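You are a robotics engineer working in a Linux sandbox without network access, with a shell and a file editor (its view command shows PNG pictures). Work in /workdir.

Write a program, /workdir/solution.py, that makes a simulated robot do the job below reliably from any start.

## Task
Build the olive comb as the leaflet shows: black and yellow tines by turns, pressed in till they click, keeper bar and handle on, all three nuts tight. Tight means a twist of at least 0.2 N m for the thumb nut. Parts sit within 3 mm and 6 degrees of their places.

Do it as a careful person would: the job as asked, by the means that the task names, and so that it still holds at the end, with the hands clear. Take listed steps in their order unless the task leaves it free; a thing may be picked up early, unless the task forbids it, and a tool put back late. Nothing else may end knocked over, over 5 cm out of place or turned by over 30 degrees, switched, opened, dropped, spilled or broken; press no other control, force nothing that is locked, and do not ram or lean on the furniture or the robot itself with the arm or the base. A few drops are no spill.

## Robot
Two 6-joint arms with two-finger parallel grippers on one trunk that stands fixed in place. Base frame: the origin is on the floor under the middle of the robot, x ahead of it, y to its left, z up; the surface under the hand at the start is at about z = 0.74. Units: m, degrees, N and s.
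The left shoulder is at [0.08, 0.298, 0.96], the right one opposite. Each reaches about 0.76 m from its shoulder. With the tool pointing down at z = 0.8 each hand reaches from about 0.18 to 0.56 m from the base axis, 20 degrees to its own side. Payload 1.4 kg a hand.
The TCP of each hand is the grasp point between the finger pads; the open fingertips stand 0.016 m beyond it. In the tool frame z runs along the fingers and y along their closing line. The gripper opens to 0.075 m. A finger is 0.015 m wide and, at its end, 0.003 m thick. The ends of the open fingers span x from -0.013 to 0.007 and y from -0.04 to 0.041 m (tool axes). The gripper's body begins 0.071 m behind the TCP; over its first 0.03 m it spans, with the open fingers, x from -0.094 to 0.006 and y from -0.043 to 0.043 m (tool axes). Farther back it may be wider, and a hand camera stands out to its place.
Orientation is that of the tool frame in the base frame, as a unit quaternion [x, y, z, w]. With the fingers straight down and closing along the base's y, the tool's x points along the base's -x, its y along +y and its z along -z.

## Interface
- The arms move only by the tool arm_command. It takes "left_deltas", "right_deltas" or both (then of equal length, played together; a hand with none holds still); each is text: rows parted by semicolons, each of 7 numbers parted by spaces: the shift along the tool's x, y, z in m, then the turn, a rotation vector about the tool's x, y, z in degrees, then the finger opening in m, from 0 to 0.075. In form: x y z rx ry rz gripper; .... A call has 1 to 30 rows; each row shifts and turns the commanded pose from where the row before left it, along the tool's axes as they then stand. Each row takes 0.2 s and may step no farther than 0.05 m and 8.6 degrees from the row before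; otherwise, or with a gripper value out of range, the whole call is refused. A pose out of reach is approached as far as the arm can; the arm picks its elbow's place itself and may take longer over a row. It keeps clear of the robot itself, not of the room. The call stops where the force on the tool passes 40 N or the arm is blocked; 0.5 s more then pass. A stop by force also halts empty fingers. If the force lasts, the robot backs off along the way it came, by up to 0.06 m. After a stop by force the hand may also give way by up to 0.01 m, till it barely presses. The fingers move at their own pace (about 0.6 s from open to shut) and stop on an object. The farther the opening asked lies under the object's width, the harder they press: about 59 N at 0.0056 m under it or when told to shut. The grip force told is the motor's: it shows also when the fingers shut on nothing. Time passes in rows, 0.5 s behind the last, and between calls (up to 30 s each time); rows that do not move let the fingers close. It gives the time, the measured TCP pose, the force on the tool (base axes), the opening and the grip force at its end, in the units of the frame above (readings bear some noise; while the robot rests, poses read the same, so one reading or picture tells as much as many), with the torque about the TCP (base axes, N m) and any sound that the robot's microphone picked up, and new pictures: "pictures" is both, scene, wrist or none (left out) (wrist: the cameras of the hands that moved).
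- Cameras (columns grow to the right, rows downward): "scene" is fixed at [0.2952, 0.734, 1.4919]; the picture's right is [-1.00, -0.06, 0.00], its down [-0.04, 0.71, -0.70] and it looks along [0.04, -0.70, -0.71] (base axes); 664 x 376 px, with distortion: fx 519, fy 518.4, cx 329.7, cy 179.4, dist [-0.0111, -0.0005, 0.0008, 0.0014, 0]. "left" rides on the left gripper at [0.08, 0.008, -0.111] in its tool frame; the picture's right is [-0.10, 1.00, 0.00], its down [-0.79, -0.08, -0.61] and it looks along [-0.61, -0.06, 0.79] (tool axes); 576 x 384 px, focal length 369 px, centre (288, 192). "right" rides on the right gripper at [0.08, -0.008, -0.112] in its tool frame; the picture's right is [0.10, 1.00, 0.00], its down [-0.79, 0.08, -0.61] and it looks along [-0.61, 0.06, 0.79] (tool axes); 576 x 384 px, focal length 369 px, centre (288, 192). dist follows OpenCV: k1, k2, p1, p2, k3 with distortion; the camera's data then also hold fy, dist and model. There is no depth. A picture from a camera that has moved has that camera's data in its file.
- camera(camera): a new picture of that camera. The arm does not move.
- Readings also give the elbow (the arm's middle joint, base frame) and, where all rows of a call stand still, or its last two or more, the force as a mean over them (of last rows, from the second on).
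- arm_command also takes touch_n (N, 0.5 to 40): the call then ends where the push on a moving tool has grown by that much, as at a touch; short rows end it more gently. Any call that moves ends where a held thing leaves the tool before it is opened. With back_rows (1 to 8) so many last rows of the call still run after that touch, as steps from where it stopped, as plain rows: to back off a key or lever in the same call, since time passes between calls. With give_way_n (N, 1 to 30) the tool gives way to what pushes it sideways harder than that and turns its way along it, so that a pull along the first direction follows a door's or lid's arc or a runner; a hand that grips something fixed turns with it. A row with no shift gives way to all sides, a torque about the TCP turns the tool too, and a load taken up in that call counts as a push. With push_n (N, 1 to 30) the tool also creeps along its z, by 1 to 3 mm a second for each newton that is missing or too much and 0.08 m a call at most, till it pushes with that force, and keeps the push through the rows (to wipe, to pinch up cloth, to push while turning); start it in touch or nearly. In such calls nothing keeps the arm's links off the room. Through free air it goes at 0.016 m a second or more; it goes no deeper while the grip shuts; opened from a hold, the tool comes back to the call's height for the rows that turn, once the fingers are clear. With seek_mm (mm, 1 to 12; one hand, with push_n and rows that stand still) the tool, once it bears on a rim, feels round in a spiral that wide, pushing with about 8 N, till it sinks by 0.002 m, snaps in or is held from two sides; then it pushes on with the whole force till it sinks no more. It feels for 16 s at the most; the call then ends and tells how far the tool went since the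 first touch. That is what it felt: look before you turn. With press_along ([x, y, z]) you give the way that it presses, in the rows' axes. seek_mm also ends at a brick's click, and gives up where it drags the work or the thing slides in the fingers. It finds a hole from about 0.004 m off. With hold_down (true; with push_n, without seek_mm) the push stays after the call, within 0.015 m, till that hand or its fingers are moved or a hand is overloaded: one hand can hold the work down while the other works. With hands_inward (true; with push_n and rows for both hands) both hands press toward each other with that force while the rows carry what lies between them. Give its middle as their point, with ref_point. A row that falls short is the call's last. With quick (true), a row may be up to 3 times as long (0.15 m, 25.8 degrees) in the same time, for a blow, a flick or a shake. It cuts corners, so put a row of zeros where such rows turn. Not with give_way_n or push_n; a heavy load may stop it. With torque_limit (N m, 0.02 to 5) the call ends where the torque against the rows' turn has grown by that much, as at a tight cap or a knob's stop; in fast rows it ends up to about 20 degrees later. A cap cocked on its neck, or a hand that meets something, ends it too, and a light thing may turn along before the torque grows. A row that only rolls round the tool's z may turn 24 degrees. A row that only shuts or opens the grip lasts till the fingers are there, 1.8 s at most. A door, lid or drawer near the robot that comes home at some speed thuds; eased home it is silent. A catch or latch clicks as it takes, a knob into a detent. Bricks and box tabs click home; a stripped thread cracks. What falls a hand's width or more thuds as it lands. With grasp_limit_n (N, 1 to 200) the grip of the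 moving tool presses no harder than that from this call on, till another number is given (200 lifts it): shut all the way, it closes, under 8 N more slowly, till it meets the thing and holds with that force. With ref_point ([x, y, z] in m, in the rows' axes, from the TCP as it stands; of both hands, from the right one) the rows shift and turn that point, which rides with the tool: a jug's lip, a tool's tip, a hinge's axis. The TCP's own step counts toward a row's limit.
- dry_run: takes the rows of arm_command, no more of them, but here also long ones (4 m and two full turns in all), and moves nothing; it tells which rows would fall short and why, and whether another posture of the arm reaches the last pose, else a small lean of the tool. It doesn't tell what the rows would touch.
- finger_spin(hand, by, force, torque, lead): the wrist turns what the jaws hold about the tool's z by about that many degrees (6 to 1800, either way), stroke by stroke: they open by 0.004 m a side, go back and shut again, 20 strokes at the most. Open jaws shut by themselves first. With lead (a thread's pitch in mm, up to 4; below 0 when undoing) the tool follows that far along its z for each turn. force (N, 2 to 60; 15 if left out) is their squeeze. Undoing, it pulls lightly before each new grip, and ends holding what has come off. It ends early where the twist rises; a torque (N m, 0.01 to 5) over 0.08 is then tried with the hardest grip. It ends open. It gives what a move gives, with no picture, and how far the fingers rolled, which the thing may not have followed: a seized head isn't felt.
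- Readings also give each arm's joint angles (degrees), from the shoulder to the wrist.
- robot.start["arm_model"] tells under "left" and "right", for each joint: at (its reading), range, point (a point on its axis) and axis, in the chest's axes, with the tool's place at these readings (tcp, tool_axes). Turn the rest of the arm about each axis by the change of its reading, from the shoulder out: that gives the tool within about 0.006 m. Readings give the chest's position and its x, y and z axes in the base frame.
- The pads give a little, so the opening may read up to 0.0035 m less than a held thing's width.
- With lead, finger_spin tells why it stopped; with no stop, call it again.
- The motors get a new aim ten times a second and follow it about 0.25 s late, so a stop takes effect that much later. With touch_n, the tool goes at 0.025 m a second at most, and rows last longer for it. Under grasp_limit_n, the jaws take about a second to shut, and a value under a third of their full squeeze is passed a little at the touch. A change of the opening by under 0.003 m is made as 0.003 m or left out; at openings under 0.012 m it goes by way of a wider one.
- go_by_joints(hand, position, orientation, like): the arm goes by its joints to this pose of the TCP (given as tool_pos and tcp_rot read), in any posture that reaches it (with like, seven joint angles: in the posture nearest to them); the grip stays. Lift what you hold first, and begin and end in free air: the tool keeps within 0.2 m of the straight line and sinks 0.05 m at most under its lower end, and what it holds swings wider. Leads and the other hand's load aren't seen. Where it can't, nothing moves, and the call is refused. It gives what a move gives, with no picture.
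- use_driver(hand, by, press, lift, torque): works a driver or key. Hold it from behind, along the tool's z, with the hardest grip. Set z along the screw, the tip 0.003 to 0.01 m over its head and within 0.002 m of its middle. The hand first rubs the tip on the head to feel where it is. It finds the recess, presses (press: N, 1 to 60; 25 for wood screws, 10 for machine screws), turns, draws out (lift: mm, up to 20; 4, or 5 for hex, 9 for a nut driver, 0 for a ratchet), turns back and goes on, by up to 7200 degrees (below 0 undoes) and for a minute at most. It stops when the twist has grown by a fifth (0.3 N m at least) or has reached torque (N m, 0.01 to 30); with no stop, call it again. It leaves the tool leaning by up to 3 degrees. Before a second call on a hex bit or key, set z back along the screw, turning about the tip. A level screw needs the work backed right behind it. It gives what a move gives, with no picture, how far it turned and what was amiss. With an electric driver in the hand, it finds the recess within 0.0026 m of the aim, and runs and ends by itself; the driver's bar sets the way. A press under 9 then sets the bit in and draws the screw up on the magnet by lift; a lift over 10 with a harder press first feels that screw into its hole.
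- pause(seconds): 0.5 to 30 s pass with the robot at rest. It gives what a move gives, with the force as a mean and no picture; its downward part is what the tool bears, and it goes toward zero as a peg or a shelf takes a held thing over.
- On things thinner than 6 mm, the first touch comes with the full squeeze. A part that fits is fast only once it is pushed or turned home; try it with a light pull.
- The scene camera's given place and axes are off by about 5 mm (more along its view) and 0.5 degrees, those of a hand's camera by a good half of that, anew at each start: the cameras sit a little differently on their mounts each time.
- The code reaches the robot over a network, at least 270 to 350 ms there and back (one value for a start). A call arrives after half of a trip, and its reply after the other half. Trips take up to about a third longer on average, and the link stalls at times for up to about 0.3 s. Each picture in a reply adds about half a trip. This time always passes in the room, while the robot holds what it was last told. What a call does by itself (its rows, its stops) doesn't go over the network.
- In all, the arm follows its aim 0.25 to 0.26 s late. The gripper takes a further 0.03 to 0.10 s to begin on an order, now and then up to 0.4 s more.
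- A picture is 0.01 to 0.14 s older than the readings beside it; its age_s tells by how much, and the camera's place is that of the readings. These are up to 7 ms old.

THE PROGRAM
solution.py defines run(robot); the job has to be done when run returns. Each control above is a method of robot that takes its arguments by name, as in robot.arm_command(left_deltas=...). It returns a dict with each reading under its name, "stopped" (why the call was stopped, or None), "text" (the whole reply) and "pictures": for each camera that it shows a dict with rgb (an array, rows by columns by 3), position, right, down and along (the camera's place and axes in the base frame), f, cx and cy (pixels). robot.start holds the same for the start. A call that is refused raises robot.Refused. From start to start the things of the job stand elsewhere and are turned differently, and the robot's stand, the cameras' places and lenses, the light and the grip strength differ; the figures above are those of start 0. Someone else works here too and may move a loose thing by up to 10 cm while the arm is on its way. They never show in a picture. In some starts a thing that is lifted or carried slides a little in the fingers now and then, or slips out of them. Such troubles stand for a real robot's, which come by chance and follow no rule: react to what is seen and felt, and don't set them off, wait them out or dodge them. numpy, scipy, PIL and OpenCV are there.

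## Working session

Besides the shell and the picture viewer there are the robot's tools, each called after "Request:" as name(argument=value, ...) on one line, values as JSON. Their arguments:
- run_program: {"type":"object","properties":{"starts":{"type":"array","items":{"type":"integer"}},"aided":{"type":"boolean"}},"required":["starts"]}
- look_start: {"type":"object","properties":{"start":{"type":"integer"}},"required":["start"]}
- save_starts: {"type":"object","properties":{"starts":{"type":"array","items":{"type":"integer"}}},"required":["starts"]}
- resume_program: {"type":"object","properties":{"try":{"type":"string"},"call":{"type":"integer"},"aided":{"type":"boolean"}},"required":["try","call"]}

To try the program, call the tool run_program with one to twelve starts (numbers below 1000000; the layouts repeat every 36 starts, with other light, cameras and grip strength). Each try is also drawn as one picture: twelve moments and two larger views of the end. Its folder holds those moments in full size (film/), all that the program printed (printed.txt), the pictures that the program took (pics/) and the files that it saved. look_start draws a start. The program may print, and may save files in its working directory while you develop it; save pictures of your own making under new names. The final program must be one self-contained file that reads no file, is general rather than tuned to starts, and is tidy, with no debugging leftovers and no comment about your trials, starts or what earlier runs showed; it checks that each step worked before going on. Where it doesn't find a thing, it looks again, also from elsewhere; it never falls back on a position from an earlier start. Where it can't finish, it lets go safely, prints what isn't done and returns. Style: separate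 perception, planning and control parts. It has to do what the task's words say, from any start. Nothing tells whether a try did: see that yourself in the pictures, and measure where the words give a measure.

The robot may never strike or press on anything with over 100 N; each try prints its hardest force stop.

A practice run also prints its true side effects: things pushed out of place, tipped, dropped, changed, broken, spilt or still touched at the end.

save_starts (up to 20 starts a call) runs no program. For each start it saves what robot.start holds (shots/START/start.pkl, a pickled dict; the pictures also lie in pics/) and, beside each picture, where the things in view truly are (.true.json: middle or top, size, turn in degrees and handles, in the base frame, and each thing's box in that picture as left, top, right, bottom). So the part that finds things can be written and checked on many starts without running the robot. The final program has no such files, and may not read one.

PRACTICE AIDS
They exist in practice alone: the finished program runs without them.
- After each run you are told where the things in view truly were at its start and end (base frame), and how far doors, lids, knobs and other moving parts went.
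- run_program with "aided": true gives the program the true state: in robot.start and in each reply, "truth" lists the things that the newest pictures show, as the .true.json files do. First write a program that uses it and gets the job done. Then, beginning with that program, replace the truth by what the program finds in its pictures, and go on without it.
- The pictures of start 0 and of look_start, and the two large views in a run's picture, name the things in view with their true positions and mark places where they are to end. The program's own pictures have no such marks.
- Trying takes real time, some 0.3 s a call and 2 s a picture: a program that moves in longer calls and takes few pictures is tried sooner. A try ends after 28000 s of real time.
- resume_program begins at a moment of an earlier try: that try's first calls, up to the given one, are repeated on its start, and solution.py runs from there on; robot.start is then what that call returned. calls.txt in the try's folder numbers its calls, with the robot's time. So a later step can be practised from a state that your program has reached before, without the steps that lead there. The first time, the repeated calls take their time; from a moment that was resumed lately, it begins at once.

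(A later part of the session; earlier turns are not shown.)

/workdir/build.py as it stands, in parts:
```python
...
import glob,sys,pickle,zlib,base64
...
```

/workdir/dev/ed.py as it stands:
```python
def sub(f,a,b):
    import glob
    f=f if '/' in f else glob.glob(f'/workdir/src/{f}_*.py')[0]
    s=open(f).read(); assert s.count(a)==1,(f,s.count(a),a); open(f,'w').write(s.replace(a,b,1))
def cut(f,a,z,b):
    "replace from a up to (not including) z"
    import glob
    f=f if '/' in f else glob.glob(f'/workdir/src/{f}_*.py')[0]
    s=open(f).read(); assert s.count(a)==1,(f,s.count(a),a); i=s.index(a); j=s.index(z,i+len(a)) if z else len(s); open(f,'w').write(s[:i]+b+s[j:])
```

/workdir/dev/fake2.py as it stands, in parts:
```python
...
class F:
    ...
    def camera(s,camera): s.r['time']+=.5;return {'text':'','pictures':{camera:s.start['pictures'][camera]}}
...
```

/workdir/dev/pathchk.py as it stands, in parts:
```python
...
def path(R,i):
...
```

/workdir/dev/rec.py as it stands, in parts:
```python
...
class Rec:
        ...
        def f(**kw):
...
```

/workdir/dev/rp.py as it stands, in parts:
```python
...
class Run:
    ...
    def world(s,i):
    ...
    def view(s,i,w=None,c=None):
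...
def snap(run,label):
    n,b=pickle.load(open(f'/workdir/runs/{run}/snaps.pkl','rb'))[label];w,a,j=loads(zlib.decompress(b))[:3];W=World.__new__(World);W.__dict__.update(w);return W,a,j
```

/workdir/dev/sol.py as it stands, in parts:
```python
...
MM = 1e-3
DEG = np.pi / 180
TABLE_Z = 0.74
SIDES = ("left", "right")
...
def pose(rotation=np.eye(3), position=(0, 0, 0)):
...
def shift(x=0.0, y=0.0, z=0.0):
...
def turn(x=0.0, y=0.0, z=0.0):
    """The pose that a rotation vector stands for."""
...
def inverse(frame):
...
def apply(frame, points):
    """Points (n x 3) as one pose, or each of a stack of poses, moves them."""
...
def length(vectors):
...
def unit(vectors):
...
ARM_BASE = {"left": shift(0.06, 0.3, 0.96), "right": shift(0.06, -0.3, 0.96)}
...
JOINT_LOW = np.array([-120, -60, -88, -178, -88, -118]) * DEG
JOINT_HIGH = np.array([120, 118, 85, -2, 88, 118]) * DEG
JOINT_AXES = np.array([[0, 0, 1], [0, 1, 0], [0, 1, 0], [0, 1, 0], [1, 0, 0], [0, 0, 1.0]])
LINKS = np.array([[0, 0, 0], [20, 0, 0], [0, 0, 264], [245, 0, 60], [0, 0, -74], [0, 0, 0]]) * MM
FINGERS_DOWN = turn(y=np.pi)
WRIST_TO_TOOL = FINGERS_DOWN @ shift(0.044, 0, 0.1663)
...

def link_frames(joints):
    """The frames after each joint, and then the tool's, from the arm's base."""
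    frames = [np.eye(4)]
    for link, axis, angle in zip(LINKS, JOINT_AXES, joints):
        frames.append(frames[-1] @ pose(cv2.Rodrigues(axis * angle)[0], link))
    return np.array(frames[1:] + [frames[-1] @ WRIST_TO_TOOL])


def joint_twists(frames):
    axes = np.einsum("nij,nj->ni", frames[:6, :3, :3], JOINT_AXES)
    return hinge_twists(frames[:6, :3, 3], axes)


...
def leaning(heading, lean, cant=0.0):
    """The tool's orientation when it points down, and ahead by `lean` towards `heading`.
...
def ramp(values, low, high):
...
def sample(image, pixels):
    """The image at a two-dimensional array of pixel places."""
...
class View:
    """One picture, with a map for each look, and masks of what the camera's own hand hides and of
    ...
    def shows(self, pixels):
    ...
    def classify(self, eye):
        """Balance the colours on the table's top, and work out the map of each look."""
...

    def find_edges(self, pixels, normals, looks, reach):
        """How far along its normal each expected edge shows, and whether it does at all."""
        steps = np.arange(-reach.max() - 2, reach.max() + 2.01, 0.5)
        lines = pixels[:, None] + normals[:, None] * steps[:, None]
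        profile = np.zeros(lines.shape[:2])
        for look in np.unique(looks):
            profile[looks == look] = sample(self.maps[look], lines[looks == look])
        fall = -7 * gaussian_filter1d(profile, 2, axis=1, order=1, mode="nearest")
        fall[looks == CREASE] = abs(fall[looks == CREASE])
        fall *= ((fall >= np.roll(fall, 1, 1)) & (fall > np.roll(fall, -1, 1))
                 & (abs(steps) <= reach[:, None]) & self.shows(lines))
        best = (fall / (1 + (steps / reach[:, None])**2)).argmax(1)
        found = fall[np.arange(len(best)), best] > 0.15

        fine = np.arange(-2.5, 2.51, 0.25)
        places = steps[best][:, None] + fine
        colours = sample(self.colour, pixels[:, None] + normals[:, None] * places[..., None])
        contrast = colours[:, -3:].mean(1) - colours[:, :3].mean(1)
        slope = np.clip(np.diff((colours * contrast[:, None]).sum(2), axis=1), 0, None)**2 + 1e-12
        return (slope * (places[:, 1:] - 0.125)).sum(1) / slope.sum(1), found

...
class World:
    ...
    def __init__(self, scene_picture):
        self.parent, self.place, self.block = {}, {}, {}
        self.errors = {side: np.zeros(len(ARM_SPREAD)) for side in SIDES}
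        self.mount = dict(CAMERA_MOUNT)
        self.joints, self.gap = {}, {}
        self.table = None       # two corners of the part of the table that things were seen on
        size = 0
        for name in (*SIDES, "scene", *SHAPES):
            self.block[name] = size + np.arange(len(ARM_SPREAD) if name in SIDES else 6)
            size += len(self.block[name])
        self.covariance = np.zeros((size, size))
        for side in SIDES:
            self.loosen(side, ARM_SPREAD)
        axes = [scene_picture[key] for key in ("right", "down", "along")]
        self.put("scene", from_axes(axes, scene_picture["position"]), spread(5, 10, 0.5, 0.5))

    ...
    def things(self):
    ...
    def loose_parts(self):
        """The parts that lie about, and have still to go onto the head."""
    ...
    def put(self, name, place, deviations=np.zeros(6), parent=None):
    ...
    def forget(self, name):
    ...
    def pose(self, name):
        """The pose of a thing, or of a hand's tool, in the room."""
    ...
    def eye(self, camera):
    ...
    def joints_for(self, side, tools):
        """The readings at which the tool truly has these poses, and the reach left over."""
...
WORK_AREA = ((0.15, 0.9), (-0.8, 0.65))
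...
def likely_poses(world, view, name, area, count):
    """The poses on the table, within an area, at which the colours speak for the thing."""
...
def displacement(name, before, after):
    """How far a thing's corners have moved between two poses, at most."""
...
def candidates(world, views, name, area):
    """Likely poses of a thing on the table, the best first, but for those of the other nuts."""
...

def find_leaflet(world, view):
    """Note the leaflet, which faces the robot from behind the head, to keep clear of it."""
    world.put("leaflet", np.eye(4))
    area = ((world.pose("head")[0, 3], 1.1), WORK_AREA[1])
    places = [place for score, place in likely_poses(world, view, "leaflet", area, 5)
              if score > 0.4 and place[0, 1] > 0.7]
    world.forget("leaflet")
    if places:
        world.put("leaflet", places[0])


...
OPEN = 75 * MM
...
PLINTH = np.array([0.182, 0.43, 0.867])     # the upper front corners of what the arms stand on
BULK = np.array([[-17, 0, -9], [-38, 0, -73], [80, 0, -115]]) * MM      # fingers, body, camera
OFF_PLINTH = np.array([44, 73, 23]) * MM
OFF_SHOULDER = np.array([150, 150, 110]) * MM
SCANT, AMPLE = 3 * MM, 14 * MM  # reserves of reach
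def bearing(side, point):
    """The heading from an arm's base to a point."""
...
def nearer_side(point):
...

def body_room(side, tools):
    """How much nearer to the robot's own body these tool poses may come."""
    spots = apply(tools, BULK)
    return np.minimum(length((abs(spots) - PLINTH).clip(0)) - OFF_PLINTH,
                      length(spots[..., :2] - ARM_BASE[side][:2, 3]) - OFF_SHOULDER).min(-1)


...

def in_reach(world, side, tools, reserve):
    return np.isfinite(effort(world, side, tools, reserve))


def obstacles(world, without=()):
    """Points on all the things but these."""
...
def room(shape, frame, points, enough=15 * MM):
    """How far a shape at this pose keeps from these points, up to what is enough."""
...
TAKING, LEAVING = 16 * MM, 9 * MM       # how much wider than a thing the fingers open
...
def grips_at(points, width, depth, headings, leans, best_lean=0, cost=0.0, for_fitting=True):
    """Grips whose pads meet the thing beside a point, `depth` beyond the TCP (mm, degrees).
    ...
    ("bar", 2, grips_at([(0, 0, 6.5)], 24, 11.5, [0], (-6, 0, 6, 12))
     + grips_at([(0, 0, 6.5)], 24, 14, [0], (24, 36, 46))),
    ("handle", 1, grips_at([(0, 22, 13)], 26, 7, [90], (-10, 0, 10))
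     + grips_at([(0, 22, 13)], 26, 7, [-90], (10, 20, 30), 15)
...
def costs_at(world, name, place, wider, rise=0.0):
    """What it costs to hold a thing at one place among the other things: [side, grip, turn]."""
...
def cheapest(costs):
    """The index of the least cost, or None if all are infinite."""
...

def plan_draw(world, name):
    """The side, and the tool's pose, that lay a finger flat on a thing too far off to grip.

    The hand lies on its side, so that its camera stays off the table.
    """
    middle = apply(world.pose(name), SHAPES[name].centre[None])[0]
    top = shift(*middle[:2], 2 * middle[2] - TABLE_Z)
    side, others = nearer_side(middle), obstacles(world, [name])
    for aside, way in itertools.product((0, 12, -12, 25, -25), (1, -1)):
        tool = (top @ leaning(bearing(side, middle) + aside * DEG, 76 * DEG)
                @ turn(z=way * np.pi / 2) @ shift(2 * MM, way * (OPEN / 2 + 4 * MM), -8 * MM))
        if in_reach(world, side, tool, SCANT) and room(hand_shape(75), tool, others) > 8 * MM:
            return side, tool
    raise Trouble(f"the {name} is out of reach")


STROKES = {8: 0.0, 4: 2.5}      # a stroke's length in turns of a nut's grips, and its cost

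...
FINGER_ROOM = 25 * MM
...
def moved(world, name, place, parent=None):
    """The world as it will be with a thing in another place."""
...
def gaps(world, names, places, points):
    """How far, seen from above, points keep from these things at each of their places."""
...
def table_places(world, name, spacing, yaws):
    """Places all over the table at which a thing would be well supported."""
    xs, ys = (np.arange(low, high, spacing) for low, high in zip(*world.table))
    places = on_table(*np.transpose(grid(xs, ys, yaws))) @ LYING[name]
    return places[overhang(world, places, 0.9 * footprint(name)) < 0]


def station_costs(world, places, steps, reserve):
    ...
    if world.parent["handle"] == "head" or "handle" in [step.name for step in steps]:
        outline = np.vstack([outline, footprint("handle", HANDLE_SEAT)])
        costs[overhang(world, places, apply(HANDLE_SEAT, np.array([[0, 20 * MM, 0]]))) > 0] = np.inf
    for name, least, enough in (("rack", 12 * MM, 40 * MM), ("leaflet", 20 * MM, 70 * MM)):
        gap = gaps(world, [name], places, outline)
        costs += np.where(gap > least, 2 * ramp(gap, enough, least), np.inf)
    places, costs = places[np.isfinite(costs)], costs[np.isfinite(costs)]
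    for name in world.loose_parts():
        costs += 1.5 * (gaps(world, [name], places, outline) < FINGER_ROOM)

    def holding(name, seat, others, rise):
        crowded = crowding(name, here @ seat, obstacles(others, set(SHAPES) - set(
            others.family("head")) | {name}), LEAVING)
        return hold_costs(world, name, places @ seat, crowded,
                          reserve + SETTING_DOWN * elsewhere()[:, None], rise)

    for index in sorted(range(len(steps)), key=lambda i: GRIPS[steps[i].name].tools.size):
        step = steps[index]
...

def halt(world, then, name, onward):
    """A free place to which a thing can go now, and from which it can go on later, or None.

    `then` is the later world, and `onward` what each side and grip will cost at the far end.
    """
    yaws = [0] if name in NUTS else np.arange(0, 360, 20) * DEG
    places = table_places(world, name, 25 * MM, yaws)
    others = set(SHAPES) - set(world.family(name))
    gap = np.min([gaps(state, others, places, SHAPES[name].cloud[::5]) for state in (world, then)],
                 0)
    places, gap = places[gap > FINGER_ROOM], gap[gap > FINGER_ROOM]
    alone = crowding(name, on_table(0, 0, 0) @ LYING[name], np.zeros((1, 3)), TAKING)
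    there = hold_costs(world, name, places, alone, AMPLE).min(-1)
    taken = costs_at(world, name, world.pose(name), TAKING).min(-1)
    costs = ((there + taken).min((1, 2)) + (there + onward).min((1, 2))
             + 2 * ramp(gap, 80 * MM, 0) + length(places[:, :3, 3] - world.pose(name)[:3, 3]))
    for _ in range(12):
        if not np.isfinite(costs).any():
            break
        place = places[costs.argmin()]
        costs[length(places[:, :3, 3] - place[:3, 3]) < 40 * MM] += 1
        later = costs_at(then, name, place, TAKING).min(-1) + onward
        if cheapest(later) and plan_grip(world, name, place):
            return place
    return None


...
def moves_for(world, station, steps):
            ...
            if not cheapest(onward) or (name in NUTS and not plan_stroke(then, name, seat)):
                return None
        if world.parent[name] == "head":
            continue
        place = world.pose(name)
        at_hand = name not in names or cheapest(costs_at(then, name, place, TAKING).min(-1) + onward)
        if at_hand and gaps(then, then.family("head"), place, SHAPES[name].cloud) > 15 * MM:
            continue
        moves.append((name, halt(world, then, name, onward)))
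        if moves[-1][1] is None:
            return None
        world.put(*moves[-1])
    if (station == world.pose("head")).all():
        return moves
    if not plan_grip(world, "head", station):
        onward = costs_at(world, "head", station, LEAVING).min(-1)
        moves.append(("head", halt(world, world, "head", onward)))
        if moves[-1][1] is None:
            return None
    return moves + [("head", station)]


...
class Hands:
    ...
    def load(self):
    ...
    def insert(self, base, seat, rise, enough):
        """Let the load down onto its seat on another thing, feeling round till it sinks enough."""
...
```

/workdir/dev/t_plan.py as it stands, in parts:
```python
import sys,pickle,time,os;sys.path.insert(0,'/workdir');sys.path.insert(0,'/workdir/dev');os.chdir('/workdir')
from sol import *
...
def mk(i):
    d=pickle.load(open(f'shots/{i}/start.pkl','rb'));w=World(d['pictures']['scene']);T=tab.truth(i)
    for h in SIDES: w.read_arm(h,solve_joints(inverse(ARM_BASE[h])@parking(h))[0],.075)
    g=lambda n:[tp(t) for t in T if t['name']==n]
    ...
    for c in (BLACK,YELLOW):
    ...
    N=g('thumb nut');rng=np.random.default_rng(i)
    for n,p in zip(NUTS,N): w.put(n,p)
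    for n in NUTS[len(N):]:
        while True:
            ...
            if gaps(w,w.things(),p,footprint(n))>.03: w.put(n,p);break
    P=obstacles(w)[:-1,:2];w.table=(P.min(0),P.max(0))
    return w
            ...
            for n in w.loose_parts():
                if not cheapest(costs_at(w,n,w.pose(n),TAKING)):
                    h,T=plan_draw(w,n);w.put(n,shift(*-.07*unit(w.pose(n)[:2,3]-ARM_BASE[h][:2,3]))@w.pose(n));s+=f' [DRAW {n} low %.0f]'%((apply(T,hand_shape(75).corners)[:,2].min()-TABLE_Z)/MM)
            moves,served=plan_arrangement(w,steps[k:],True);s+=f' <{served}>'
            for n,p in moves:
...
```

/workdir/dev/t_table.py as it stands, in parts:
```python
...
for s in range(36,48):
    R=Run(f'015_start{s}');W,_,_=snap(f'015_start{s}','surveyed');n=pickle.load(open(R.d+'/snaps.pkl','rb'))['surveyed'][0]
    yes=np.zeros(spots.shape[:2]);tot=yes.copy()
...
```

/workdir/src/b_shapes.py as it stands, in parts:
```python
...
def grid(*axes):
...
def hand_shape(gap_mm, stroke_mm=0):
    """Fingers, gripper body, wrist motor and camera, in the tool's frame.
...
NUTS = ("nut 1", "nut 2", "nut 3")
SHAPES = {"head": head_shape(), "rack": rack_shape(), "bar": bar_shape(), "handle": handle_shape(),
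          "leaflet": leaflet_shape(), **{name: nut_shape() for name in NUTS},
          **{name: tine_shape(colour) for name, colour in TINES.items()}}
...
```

View /workdir/v/a.png

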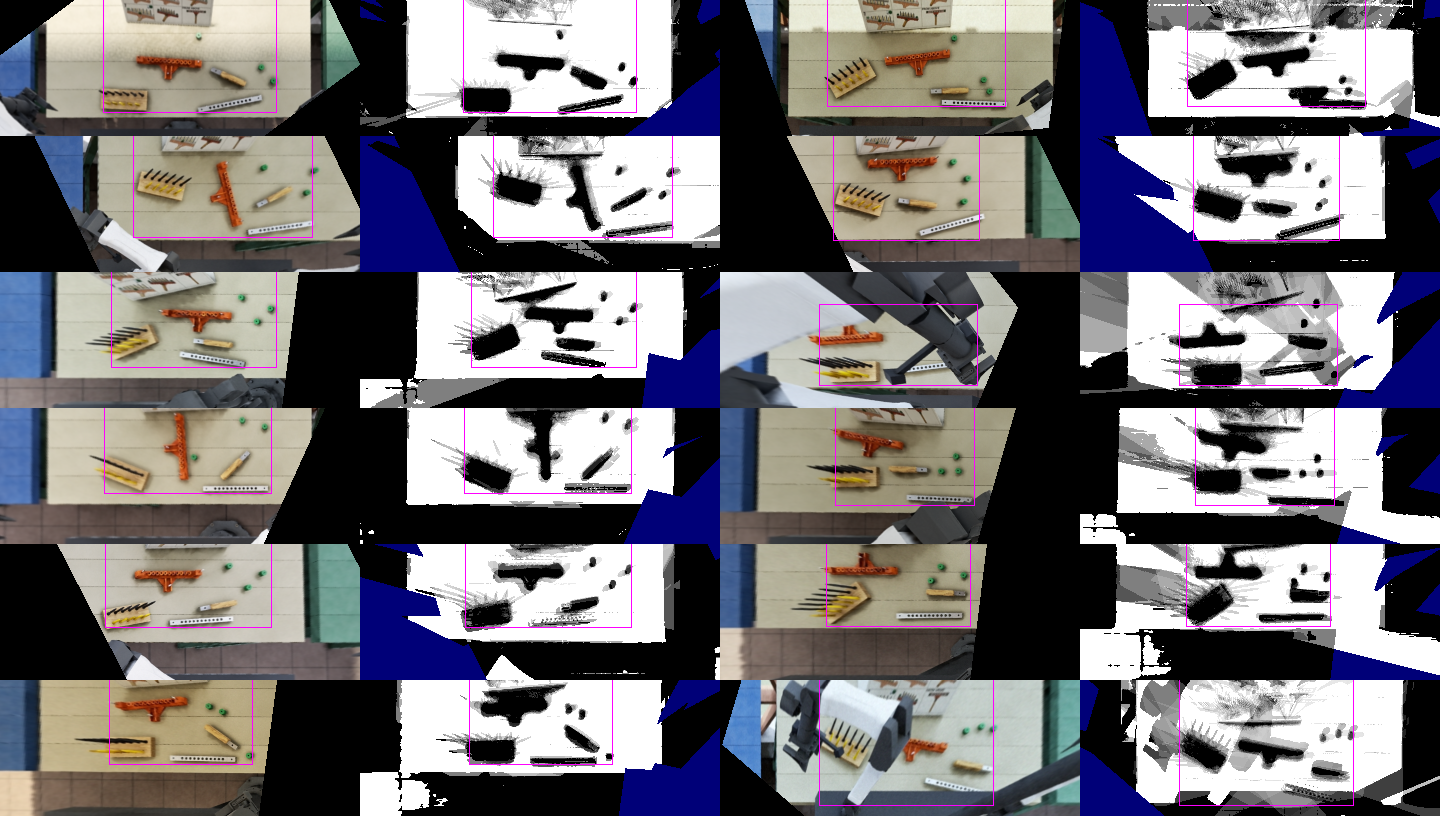

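```bash
cd /workdir && export OMP_NUM_THREADS=1 && cat > /tmp/e5.py <<'E'
import sys;sys.path.insert(0,'/workdir/dev')
from ed import *
cut('a','def link_frames(','def joint_twists','''def link_frames(joints):
    """The frames after each joint, and then the tool's, from the arm's base."""
    frames = [np.eye(4)]
    angles = np.moveaxis(joints, -1, 0)[..., None, None]
    for link, spin, sine, cosine in zip(LINK_SHIFTS, JOINT_SPINS, np.sin(angles), np.cos(angles)):
        frames.append(frames[-1] @ (link + sine * spin + (1 - cosine) * (spin @ spin)))
    return np.array(frames[1:] + [frames[-1] @ WRIST_TO_TOOL])


''')
sub('a','FINGERS_DOWN = ','''LINK_SHIFTS = [shift(*link) for link in LINKS]
JOINT_SPINS = [np.pad(np.cross(np.eye(3), axis), (0, 1)) for axis in JOINT_AXES]
FINGERS_DOWN = ''')
cut('c','def find_leaflet',None,'''def find_leaflet(world, views):
    """Note the leaflet, which faces the robot from behind the head, to keep clear of it."""
    world.put("leaflet", np.eye(4))
    area = ((world.pose("head")[0, 3], 1.1), WORK_AREA[1])
    found = [(score, place) for view in views
             for score, place in likely_poses(world, view, "leaflet", area, 5)
             if score > 0.4 and place[0, 1] > 0.7]
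    world.forget("leaflet")
    if found:
        world.put("leaflet", max(found, key=lambda item: item[0])[1])
    return bool(found)


def find_table(world, views):
    """Note how far the table reaches for sure: under all things, and beside them if it shows."""
    under = np.vstack([apply(world.pose(name), SHAPES[name].corners) for name in world.things()])
    world.table = (under[:, :2].min(0), under[:, :2].max(0))
    for corner, outward in zip(world.table, (-1, 1)):
        strip = np.array(grid(world.table[0][0] + np.arange(0.02, 0.25, 0.01),
                              corner[1] + outward * np.arange(0.1, 0.15, 0.01), [TABLE_Z]))
        bare = np.concatenate([view.shows_table(strip) for view in views])
        if len(bare) > 30 and bare.mean() > 0.75:
            corner[1] += outward * 0.11
''')
sub('c','    def find_edges(','''    def shows_table(self, spots):
        """For those of these spots that are in view, whether they have the table's colour."""
        pixels = self.pixels(apply(inverse(self.eye), spots))
        colours = sample(self.colour, pixels[None])[0][self.shows(pixels)]
        return colours.min(1) > np.maximum(0.6, 0.86 * colours.max(1))

    def find_edges(''')
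sub('c','# two corners of the part of the table that things were seen on','# two corners of what is known to be table')
cut('d','def body_room(','def in_reach','''def body_room(side, joints):
    """How much nearer to the robot's own body the hand may come in these postures."""
    spots = apply(ARM_BASE[side] @ link_frames(joints)[-1], BULK)
    return np.minimum(length((abs(spots) - PLINTH).clip(0)) - OFF_PLINTH,
                      length(spots[..., :2] - ARM_BASE[side][:2, 3]) - OFF_SHOULDER).min(-1)


def effort(world, side, tools, reserve):
    """How awkward tool poses are for an arm; infinite within a reserve of its limits."""
    joints, spare = map(np.array, world.joints_for(side, tools))
    near = (spare > 0) & (tools[..., 0, 3] < 0.42)
    spare[near] = np.minimum(spare[near], body_room(side, joints[near]))
    to_stops = np.minimum(joints - JOINT_LOW, JOINT_HIGH - joints).min(-1)
    possible = (spare > reserve) & (to_stops / DEG > np.minimum(reserve / MM, 6))
    cost = (3 * ramp(spare, 30 * MM, 0)**2 + 0.3 * (joints[..., 4] / (30 * DEG))**2
            + 0.2 * (joints[..., 5] / (60 * DEG))**2)
    return np.where(possible, cost, np.inf)


''')
sub('e','''     + grips_at([(0, 0, 6.5)], 24, 14, [0], (24, 36, 46))),''','''     + grips_at([(0, 0, 6.5)], 24, 14, [0], (24, 36, 46))
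     + grips_at([(-60, 0, 6.5), (60, 0, 6.5)], 24, 11.5, [0], (-10, 0, 10), 0, 4, False)),''')
cut('e','def plan_draw(','STROKES = ','''def can_take(world, name):
    return bool(cheapest(costs_at(world, name, world.pose(name), TAKING)))


# Ways to bear on a thing's top, as (tool pose, opening): with both fingertips, or, farther off,
# with the flat of one finger, while the hand lies on its side to keep its camera off the table.
BEARINGS = ([(leaning(0, lean * DEG) @ shift(z=-16 * MM), 17 * MM) for lean in (0, -10, -20)]
            + [(leaning(0, 76 * DEG) @ turn(z=way * np.pi / 2)
                @ shift(2 * MM, way * (OPEN / 2 + 4 * MM), -8 * MM), OPEN) for way in (1, -1)])


def plan_slide(world, name):
    """The side, hold, opening and shift that slide a thing to where it can be gripped, or None."""
    middle = apply(world.pose(name), SHAPES[name].centre[None])[0]
    side, others = nearer_side(middle), obstacles(world, [name])
    top = shift(*middle[:2], 2 * middle[2] - TABLE_Z) @ turn(z=bearing(side, middle))
    way = unit(np.array([0.45, ARM_BASE[side][1, 3]]) - middle[:2])
    slides = [shift(*(way * far * MM)) for far in (20, 45, 70)]
    slides = [slide @ slides[0] for slide in slides
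              if can_take(moved(world, name, slide @ world.pose(name)), name)]
    for slide, aside, (hold, opening) in grid(slides[:1], (0, 12, -12, 25, -25), BEARINGS):
        tools = np.array([np.eye(4), slide]) @ top @ turn(z=aside * DEG) @ hold
        hand = hand_shape(round(opening / MM))
        if (in_reach(world, side, tools, SCANT).all()
                and all(room(hand, tool, others) > 8 * MM for tool in tools)):
            return side, inverse(world.pose(name)) @ tools[0], opening, slide
    return None


''')
cut('e','def halt(','    yaws = ','''def halts(world, then, name, onward):
    """Free places to which a thing can go now, and from which it can go on later.

    `then` is the later world, and `onward` what each side and grip will cost at the far end.
    """
''')
sub('e','''            return place
    return None
''','''            yield place


def plan_clearing(world, name):
    """The (thing, place) move that lets a hand get at a thing behind it, or None."""
    def gets_at(then):
        return can_take(then, name) or plan_slide(then, name)

    for other in world.loose_parts():
        if other != name and gets_at(moved(world, other, np.eye(4))):
            for place in halts(world, world, other, 0.0):
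                if gets_at(moved(world, other, place)):
                    return other, place
    return None
''')
sub('e','moves.append((name, halt(world, then, name, onward)))','moves.append((name, next(halts(world, then, name, onward), None)))')
sub('e','moves.append(("head", halt(world, world, "head", onward)))','moves.append(("head", next(halts(world, world, "head", onward), None)))')
sub('e','''        costs += 1.5 * (gaps(world, [name], places, outline) < FINGER_ROOM)
''','''        in_the_way = gaps(world, [name], places, outline) < FINGER_ROOM
        costs[in_the_way] += 1.5 if can_take(world, name) else np.inf
''')

cut('/workdir/dev/t_plan.py','                if not cheapest(costs_at',"            moves,served",'''              for _ in range(2):
                if not can_take(w,n):
                    P=plan_slide(w,n)
                    if P: w.put(n,P[3]@w.pose(n));s+=f' [SLIDE {n} {P[2]} {P[3][:2,3]}]'
                    elif (m:=plan_clearing(w,n)): w.put(*m);s+=f' [CLEAR {m[0]}]'
''')
sub('/workdir/dev/t_plan.py',"w.table=(P.min(0),P.max(0))","w.table=(P.min(0)-[0,.11],P.max(0)+[0,.11])")
sub('/workdir/dev/t_plan.py',"    for n,p in zip(NUTS,N): w.put(n,p)\n","""    v=View('scene',d['pictures']['scene']);v.classify(w.eye('scene'));w.put('nut 1',np.eye(4))
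    N+=[c for c in candidates(w,[v],'nut 1',WORK_AREA) if all(length(c[:2,3]-n[:2,3])>.03 for n in N)]
    for n,p in zip(NUTS,N): w.put(n,p)
    if os.environ.get('ERR'):
        r=np.random.default_rng(i+int(os.environ['ERR']))
        for h in SIDES: w.errors[h][[0,1,9,10,11]]=r.normal(size=5)*[.008,.008,3*DEG,2*DEG,2*DEG]
""")
E
python /tmp/e5.py; python build.py; (python dev/t_plan.py "(11,18,23,24,14)" v/p1.png > /tmp/p1.txt 2>&1 &  python dev/t_plan.py "(27,34,6,29,15,32)" v/p2.png > /tmp/p2.txt 2>&1; wait); cat /tmp/p1.txt /tmp/p2.txt | sed 's/ y[LR][0-9]* y[LR][0-9]* b[LR][0-9]* b[LR][0-9]*/ T/'
cat > dev/t_leaf.py <<'E'
from rp import *
LEAF=pickle.load(open('/workdir/dev/leaf.pkl','rb'))
for s in range(36,48):
    R=Run(f'015_start{s}');W,_,_=snap(f'015_start{s}','surveyed');n=pickle.load(open(R.d+'/snaps.pkl','rb'))['surveyed'][0]
    V=[]
    for i in [0]+[i for i in R.P[3:] if i<=n]:
        if i: w=R.world(i);w,v=R.view(i,w)
        else: w,v=R.view(0,W,'scene')
        V.append(v)
    t0=W.table;find_table(W,V[1:]);out=[]
    for v in V:
        W.put('leaflet',np.eye(4));f=[(sc,p) for sc,p in likely_poses(W,v,'leaflet',((W.pose('head')[0,3],1.1),WORK_AREA[1]),5) if sc>.4 and p[0,1]>.7]
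        out.append(v.camera[0]+('%.2f:%d'%(f[0][0],displacement('leaflet',f[0][1],LEAF[s-36])*1e3) if f else ''))
    print(s,(np.array(W.table)-t0)[:,1],*out)
E
cd dev; python t_leaf.py
```

```text
11 <16> [bar R10 0.34,-0.54,0] T bR6 nR0/r53:120 nR30/l53:120 hR10 nR0/l30:120 13s
18 [SLIDE handle 0.075 [-0.03 -0.02]] <11> [head L48 0.54,0.36,150] T <3> [bar R4 0.55,-0.53,0] [nut 2 R6 0.42,-0.38,0] [head L24 0.44,-0.14,100] bR24 nR10/r0:120 nR0/r10:120 <2> [head R9 0.52,-0.08,-130] hR10 nR0/l30:120 37s
23 <14> [bar R3 0.54,-0.50,0] [nut 1 R5 0.44,-0.40,0] [head R62 0.41,-0.15,90] T bR24 nR0/r0:120 nR20/r10:120 <2> [head R8 0.51,-0.09,-130] hR10 nR30/l30:120 22s
24 [SLIDE nut 3 0.075 [-0.03  0.02]] <14> [nut 1 R7 0.40,-0.49,0] [head R13 0.45,-0.16,110] T bR0 nR30/r0:120 nR0/r0:120 <2> [handle R7 0.42,-0.44,-160] [nut 3 R7 0.55,-0.42,0] [head R9 0.49,-0.06,-140] hR10 nR10/l30:120 30s
14 <16> [handle R5 0.55,-0.49,140] [nut 1 R7 0.42,-0.16,0] [nut 2 R7 0.42,-0.71,0] [head R4 0.52,-0.26,-90] T bR0 nR0/r0:60 nR20/r10:60 hR10 nR30/r30:120 12s
27 <16> [bar R10 0.37,-0.32,0] [handle L2 0.27,-0.12,-160] [nut 1 R3 0.29,0.20,0] [head L1 0.43,0.08,-120] T bR24 nR0/l0:120 nL0/l0:120 hL10 nR20/l30:120 15s
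34 [SLIDE nut 2 0.075 [-0.04 -0.01]] <16> [handle L0 0.40,0.47,-80] [nut 2 R7 0.55,-0.28,0] [nut 3 R5 0.45,-0.21,0] [head L12 0.42,-0.04,140] T bR0 nR0/r0:60 nR30/r10:60 hL10 nR10/r10:120 12s
 6 <16> [nut 2 R7 0.41,0.10,0] [nut 3 R6 0.51,-0.43,0] [head R23 0.50,-0.01,-100] T bR24 nR20/r53:120 nL0/l10:60 hR10 nR0/l30:120 11s
29 [SLIDE nut 1 0.075 [-0.04 -0.01]] <16> [handle R18 0.44,-0.02,160] [nut 1 R5 0.32,0.10,0] [nut 3 R6 0.49,-0.17,0] [head L2 0.43,0.15,-109] T bL24 nR0/l0:120 nL0/l0:120 hL10 nR30/l30:120 18s
15 <16> [handle R1 0.37,0.10,-140] [nut 1 R7 0.52,-0.32,0] [head L46 0.39,-0.06,119] T bL24 nR0/r0:120 nR0/r10:120 hL0 nR0/r10:120 17s
32 <11> [head R14 0.64,-0.07,-80] [head L56 0.67,0.24,-90] T <5> [bar R1 0.47,-0.14,80] [nut 2 R5 0.42,-0.57,0] [head L5 0.64,0.01,-80] [head R4 0.51,-0.36,-90] bR0 nR30/r10:60 nR0/r0:60 hR10 nR20/r30:120 40s
36 [-0.11  0.11] s0.70:35 s0.70:36 r r0.40:438 r r r0.49:16 r r s0.70:36 r r r0.42:22 r0.40:21 l l l0.46:113 r0.46:18 r r l l l l l
37 [-0.11  0.11] s0.79:31 s0.79:31 r r r r r0.49:39 r r r r0.77:47 r r l l l l l
38 [-0.11  0.11] s0.72:12 s0.72:12 r r r r r0.48:19 r r r r r l l l0.41:603 l
39 [-0.11  0.11] s0.78:36 s0.79:36 r0.43:133 r r0.48:61 r r r r s0.79:36 r r r r r r l l l l0.48:106
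40 [-0.11  0.11] s0.61:26 s0.65:25 r r0.47:38 r r r0.46:49 r r r r r l l l l
41 [-0.11  0.11] s0.73:12 s r r r0.47:37 r r r0.76:30 s r r r r0.57:21 r l l l l l
42 [-0.11  0.11] s0.73:7 s0.74:7 r r0.46:121 r r r0.44:84 r r r r l l l l0.49:70
43 [-0.11  0.11] s0.77:42 s0.78:41 r0.43:51 r r0.51:21 r r r r r l l l l0.49:58 l0.45:16
44 [-0.11  0.11] s0.72:48 s0.72:48 r r r r r r r s0.72:48 r r r r r r l l l l
45 [-0.11 -0.  ] s0.76:9 s0.76:21 r r r r0.46:48 r r r r r l l l l0.43:136 l0.41:62
46 [-0.11  0.11] s0.76:24 s0.77:23 r0.56:65 r r0.47:46 r0.40:66 r r r r l l l l0.44:146
47 [0.   0.11] s0.61:30 s0.60:29 r0.47:337 r0.43:399 r0.44:337 r r0.43:15 r r r r r s0.60:28 r0.51:28 r s0.59:28 r r r0.46:25 l l l0.43:53 l r l l l l l0.41:252
```

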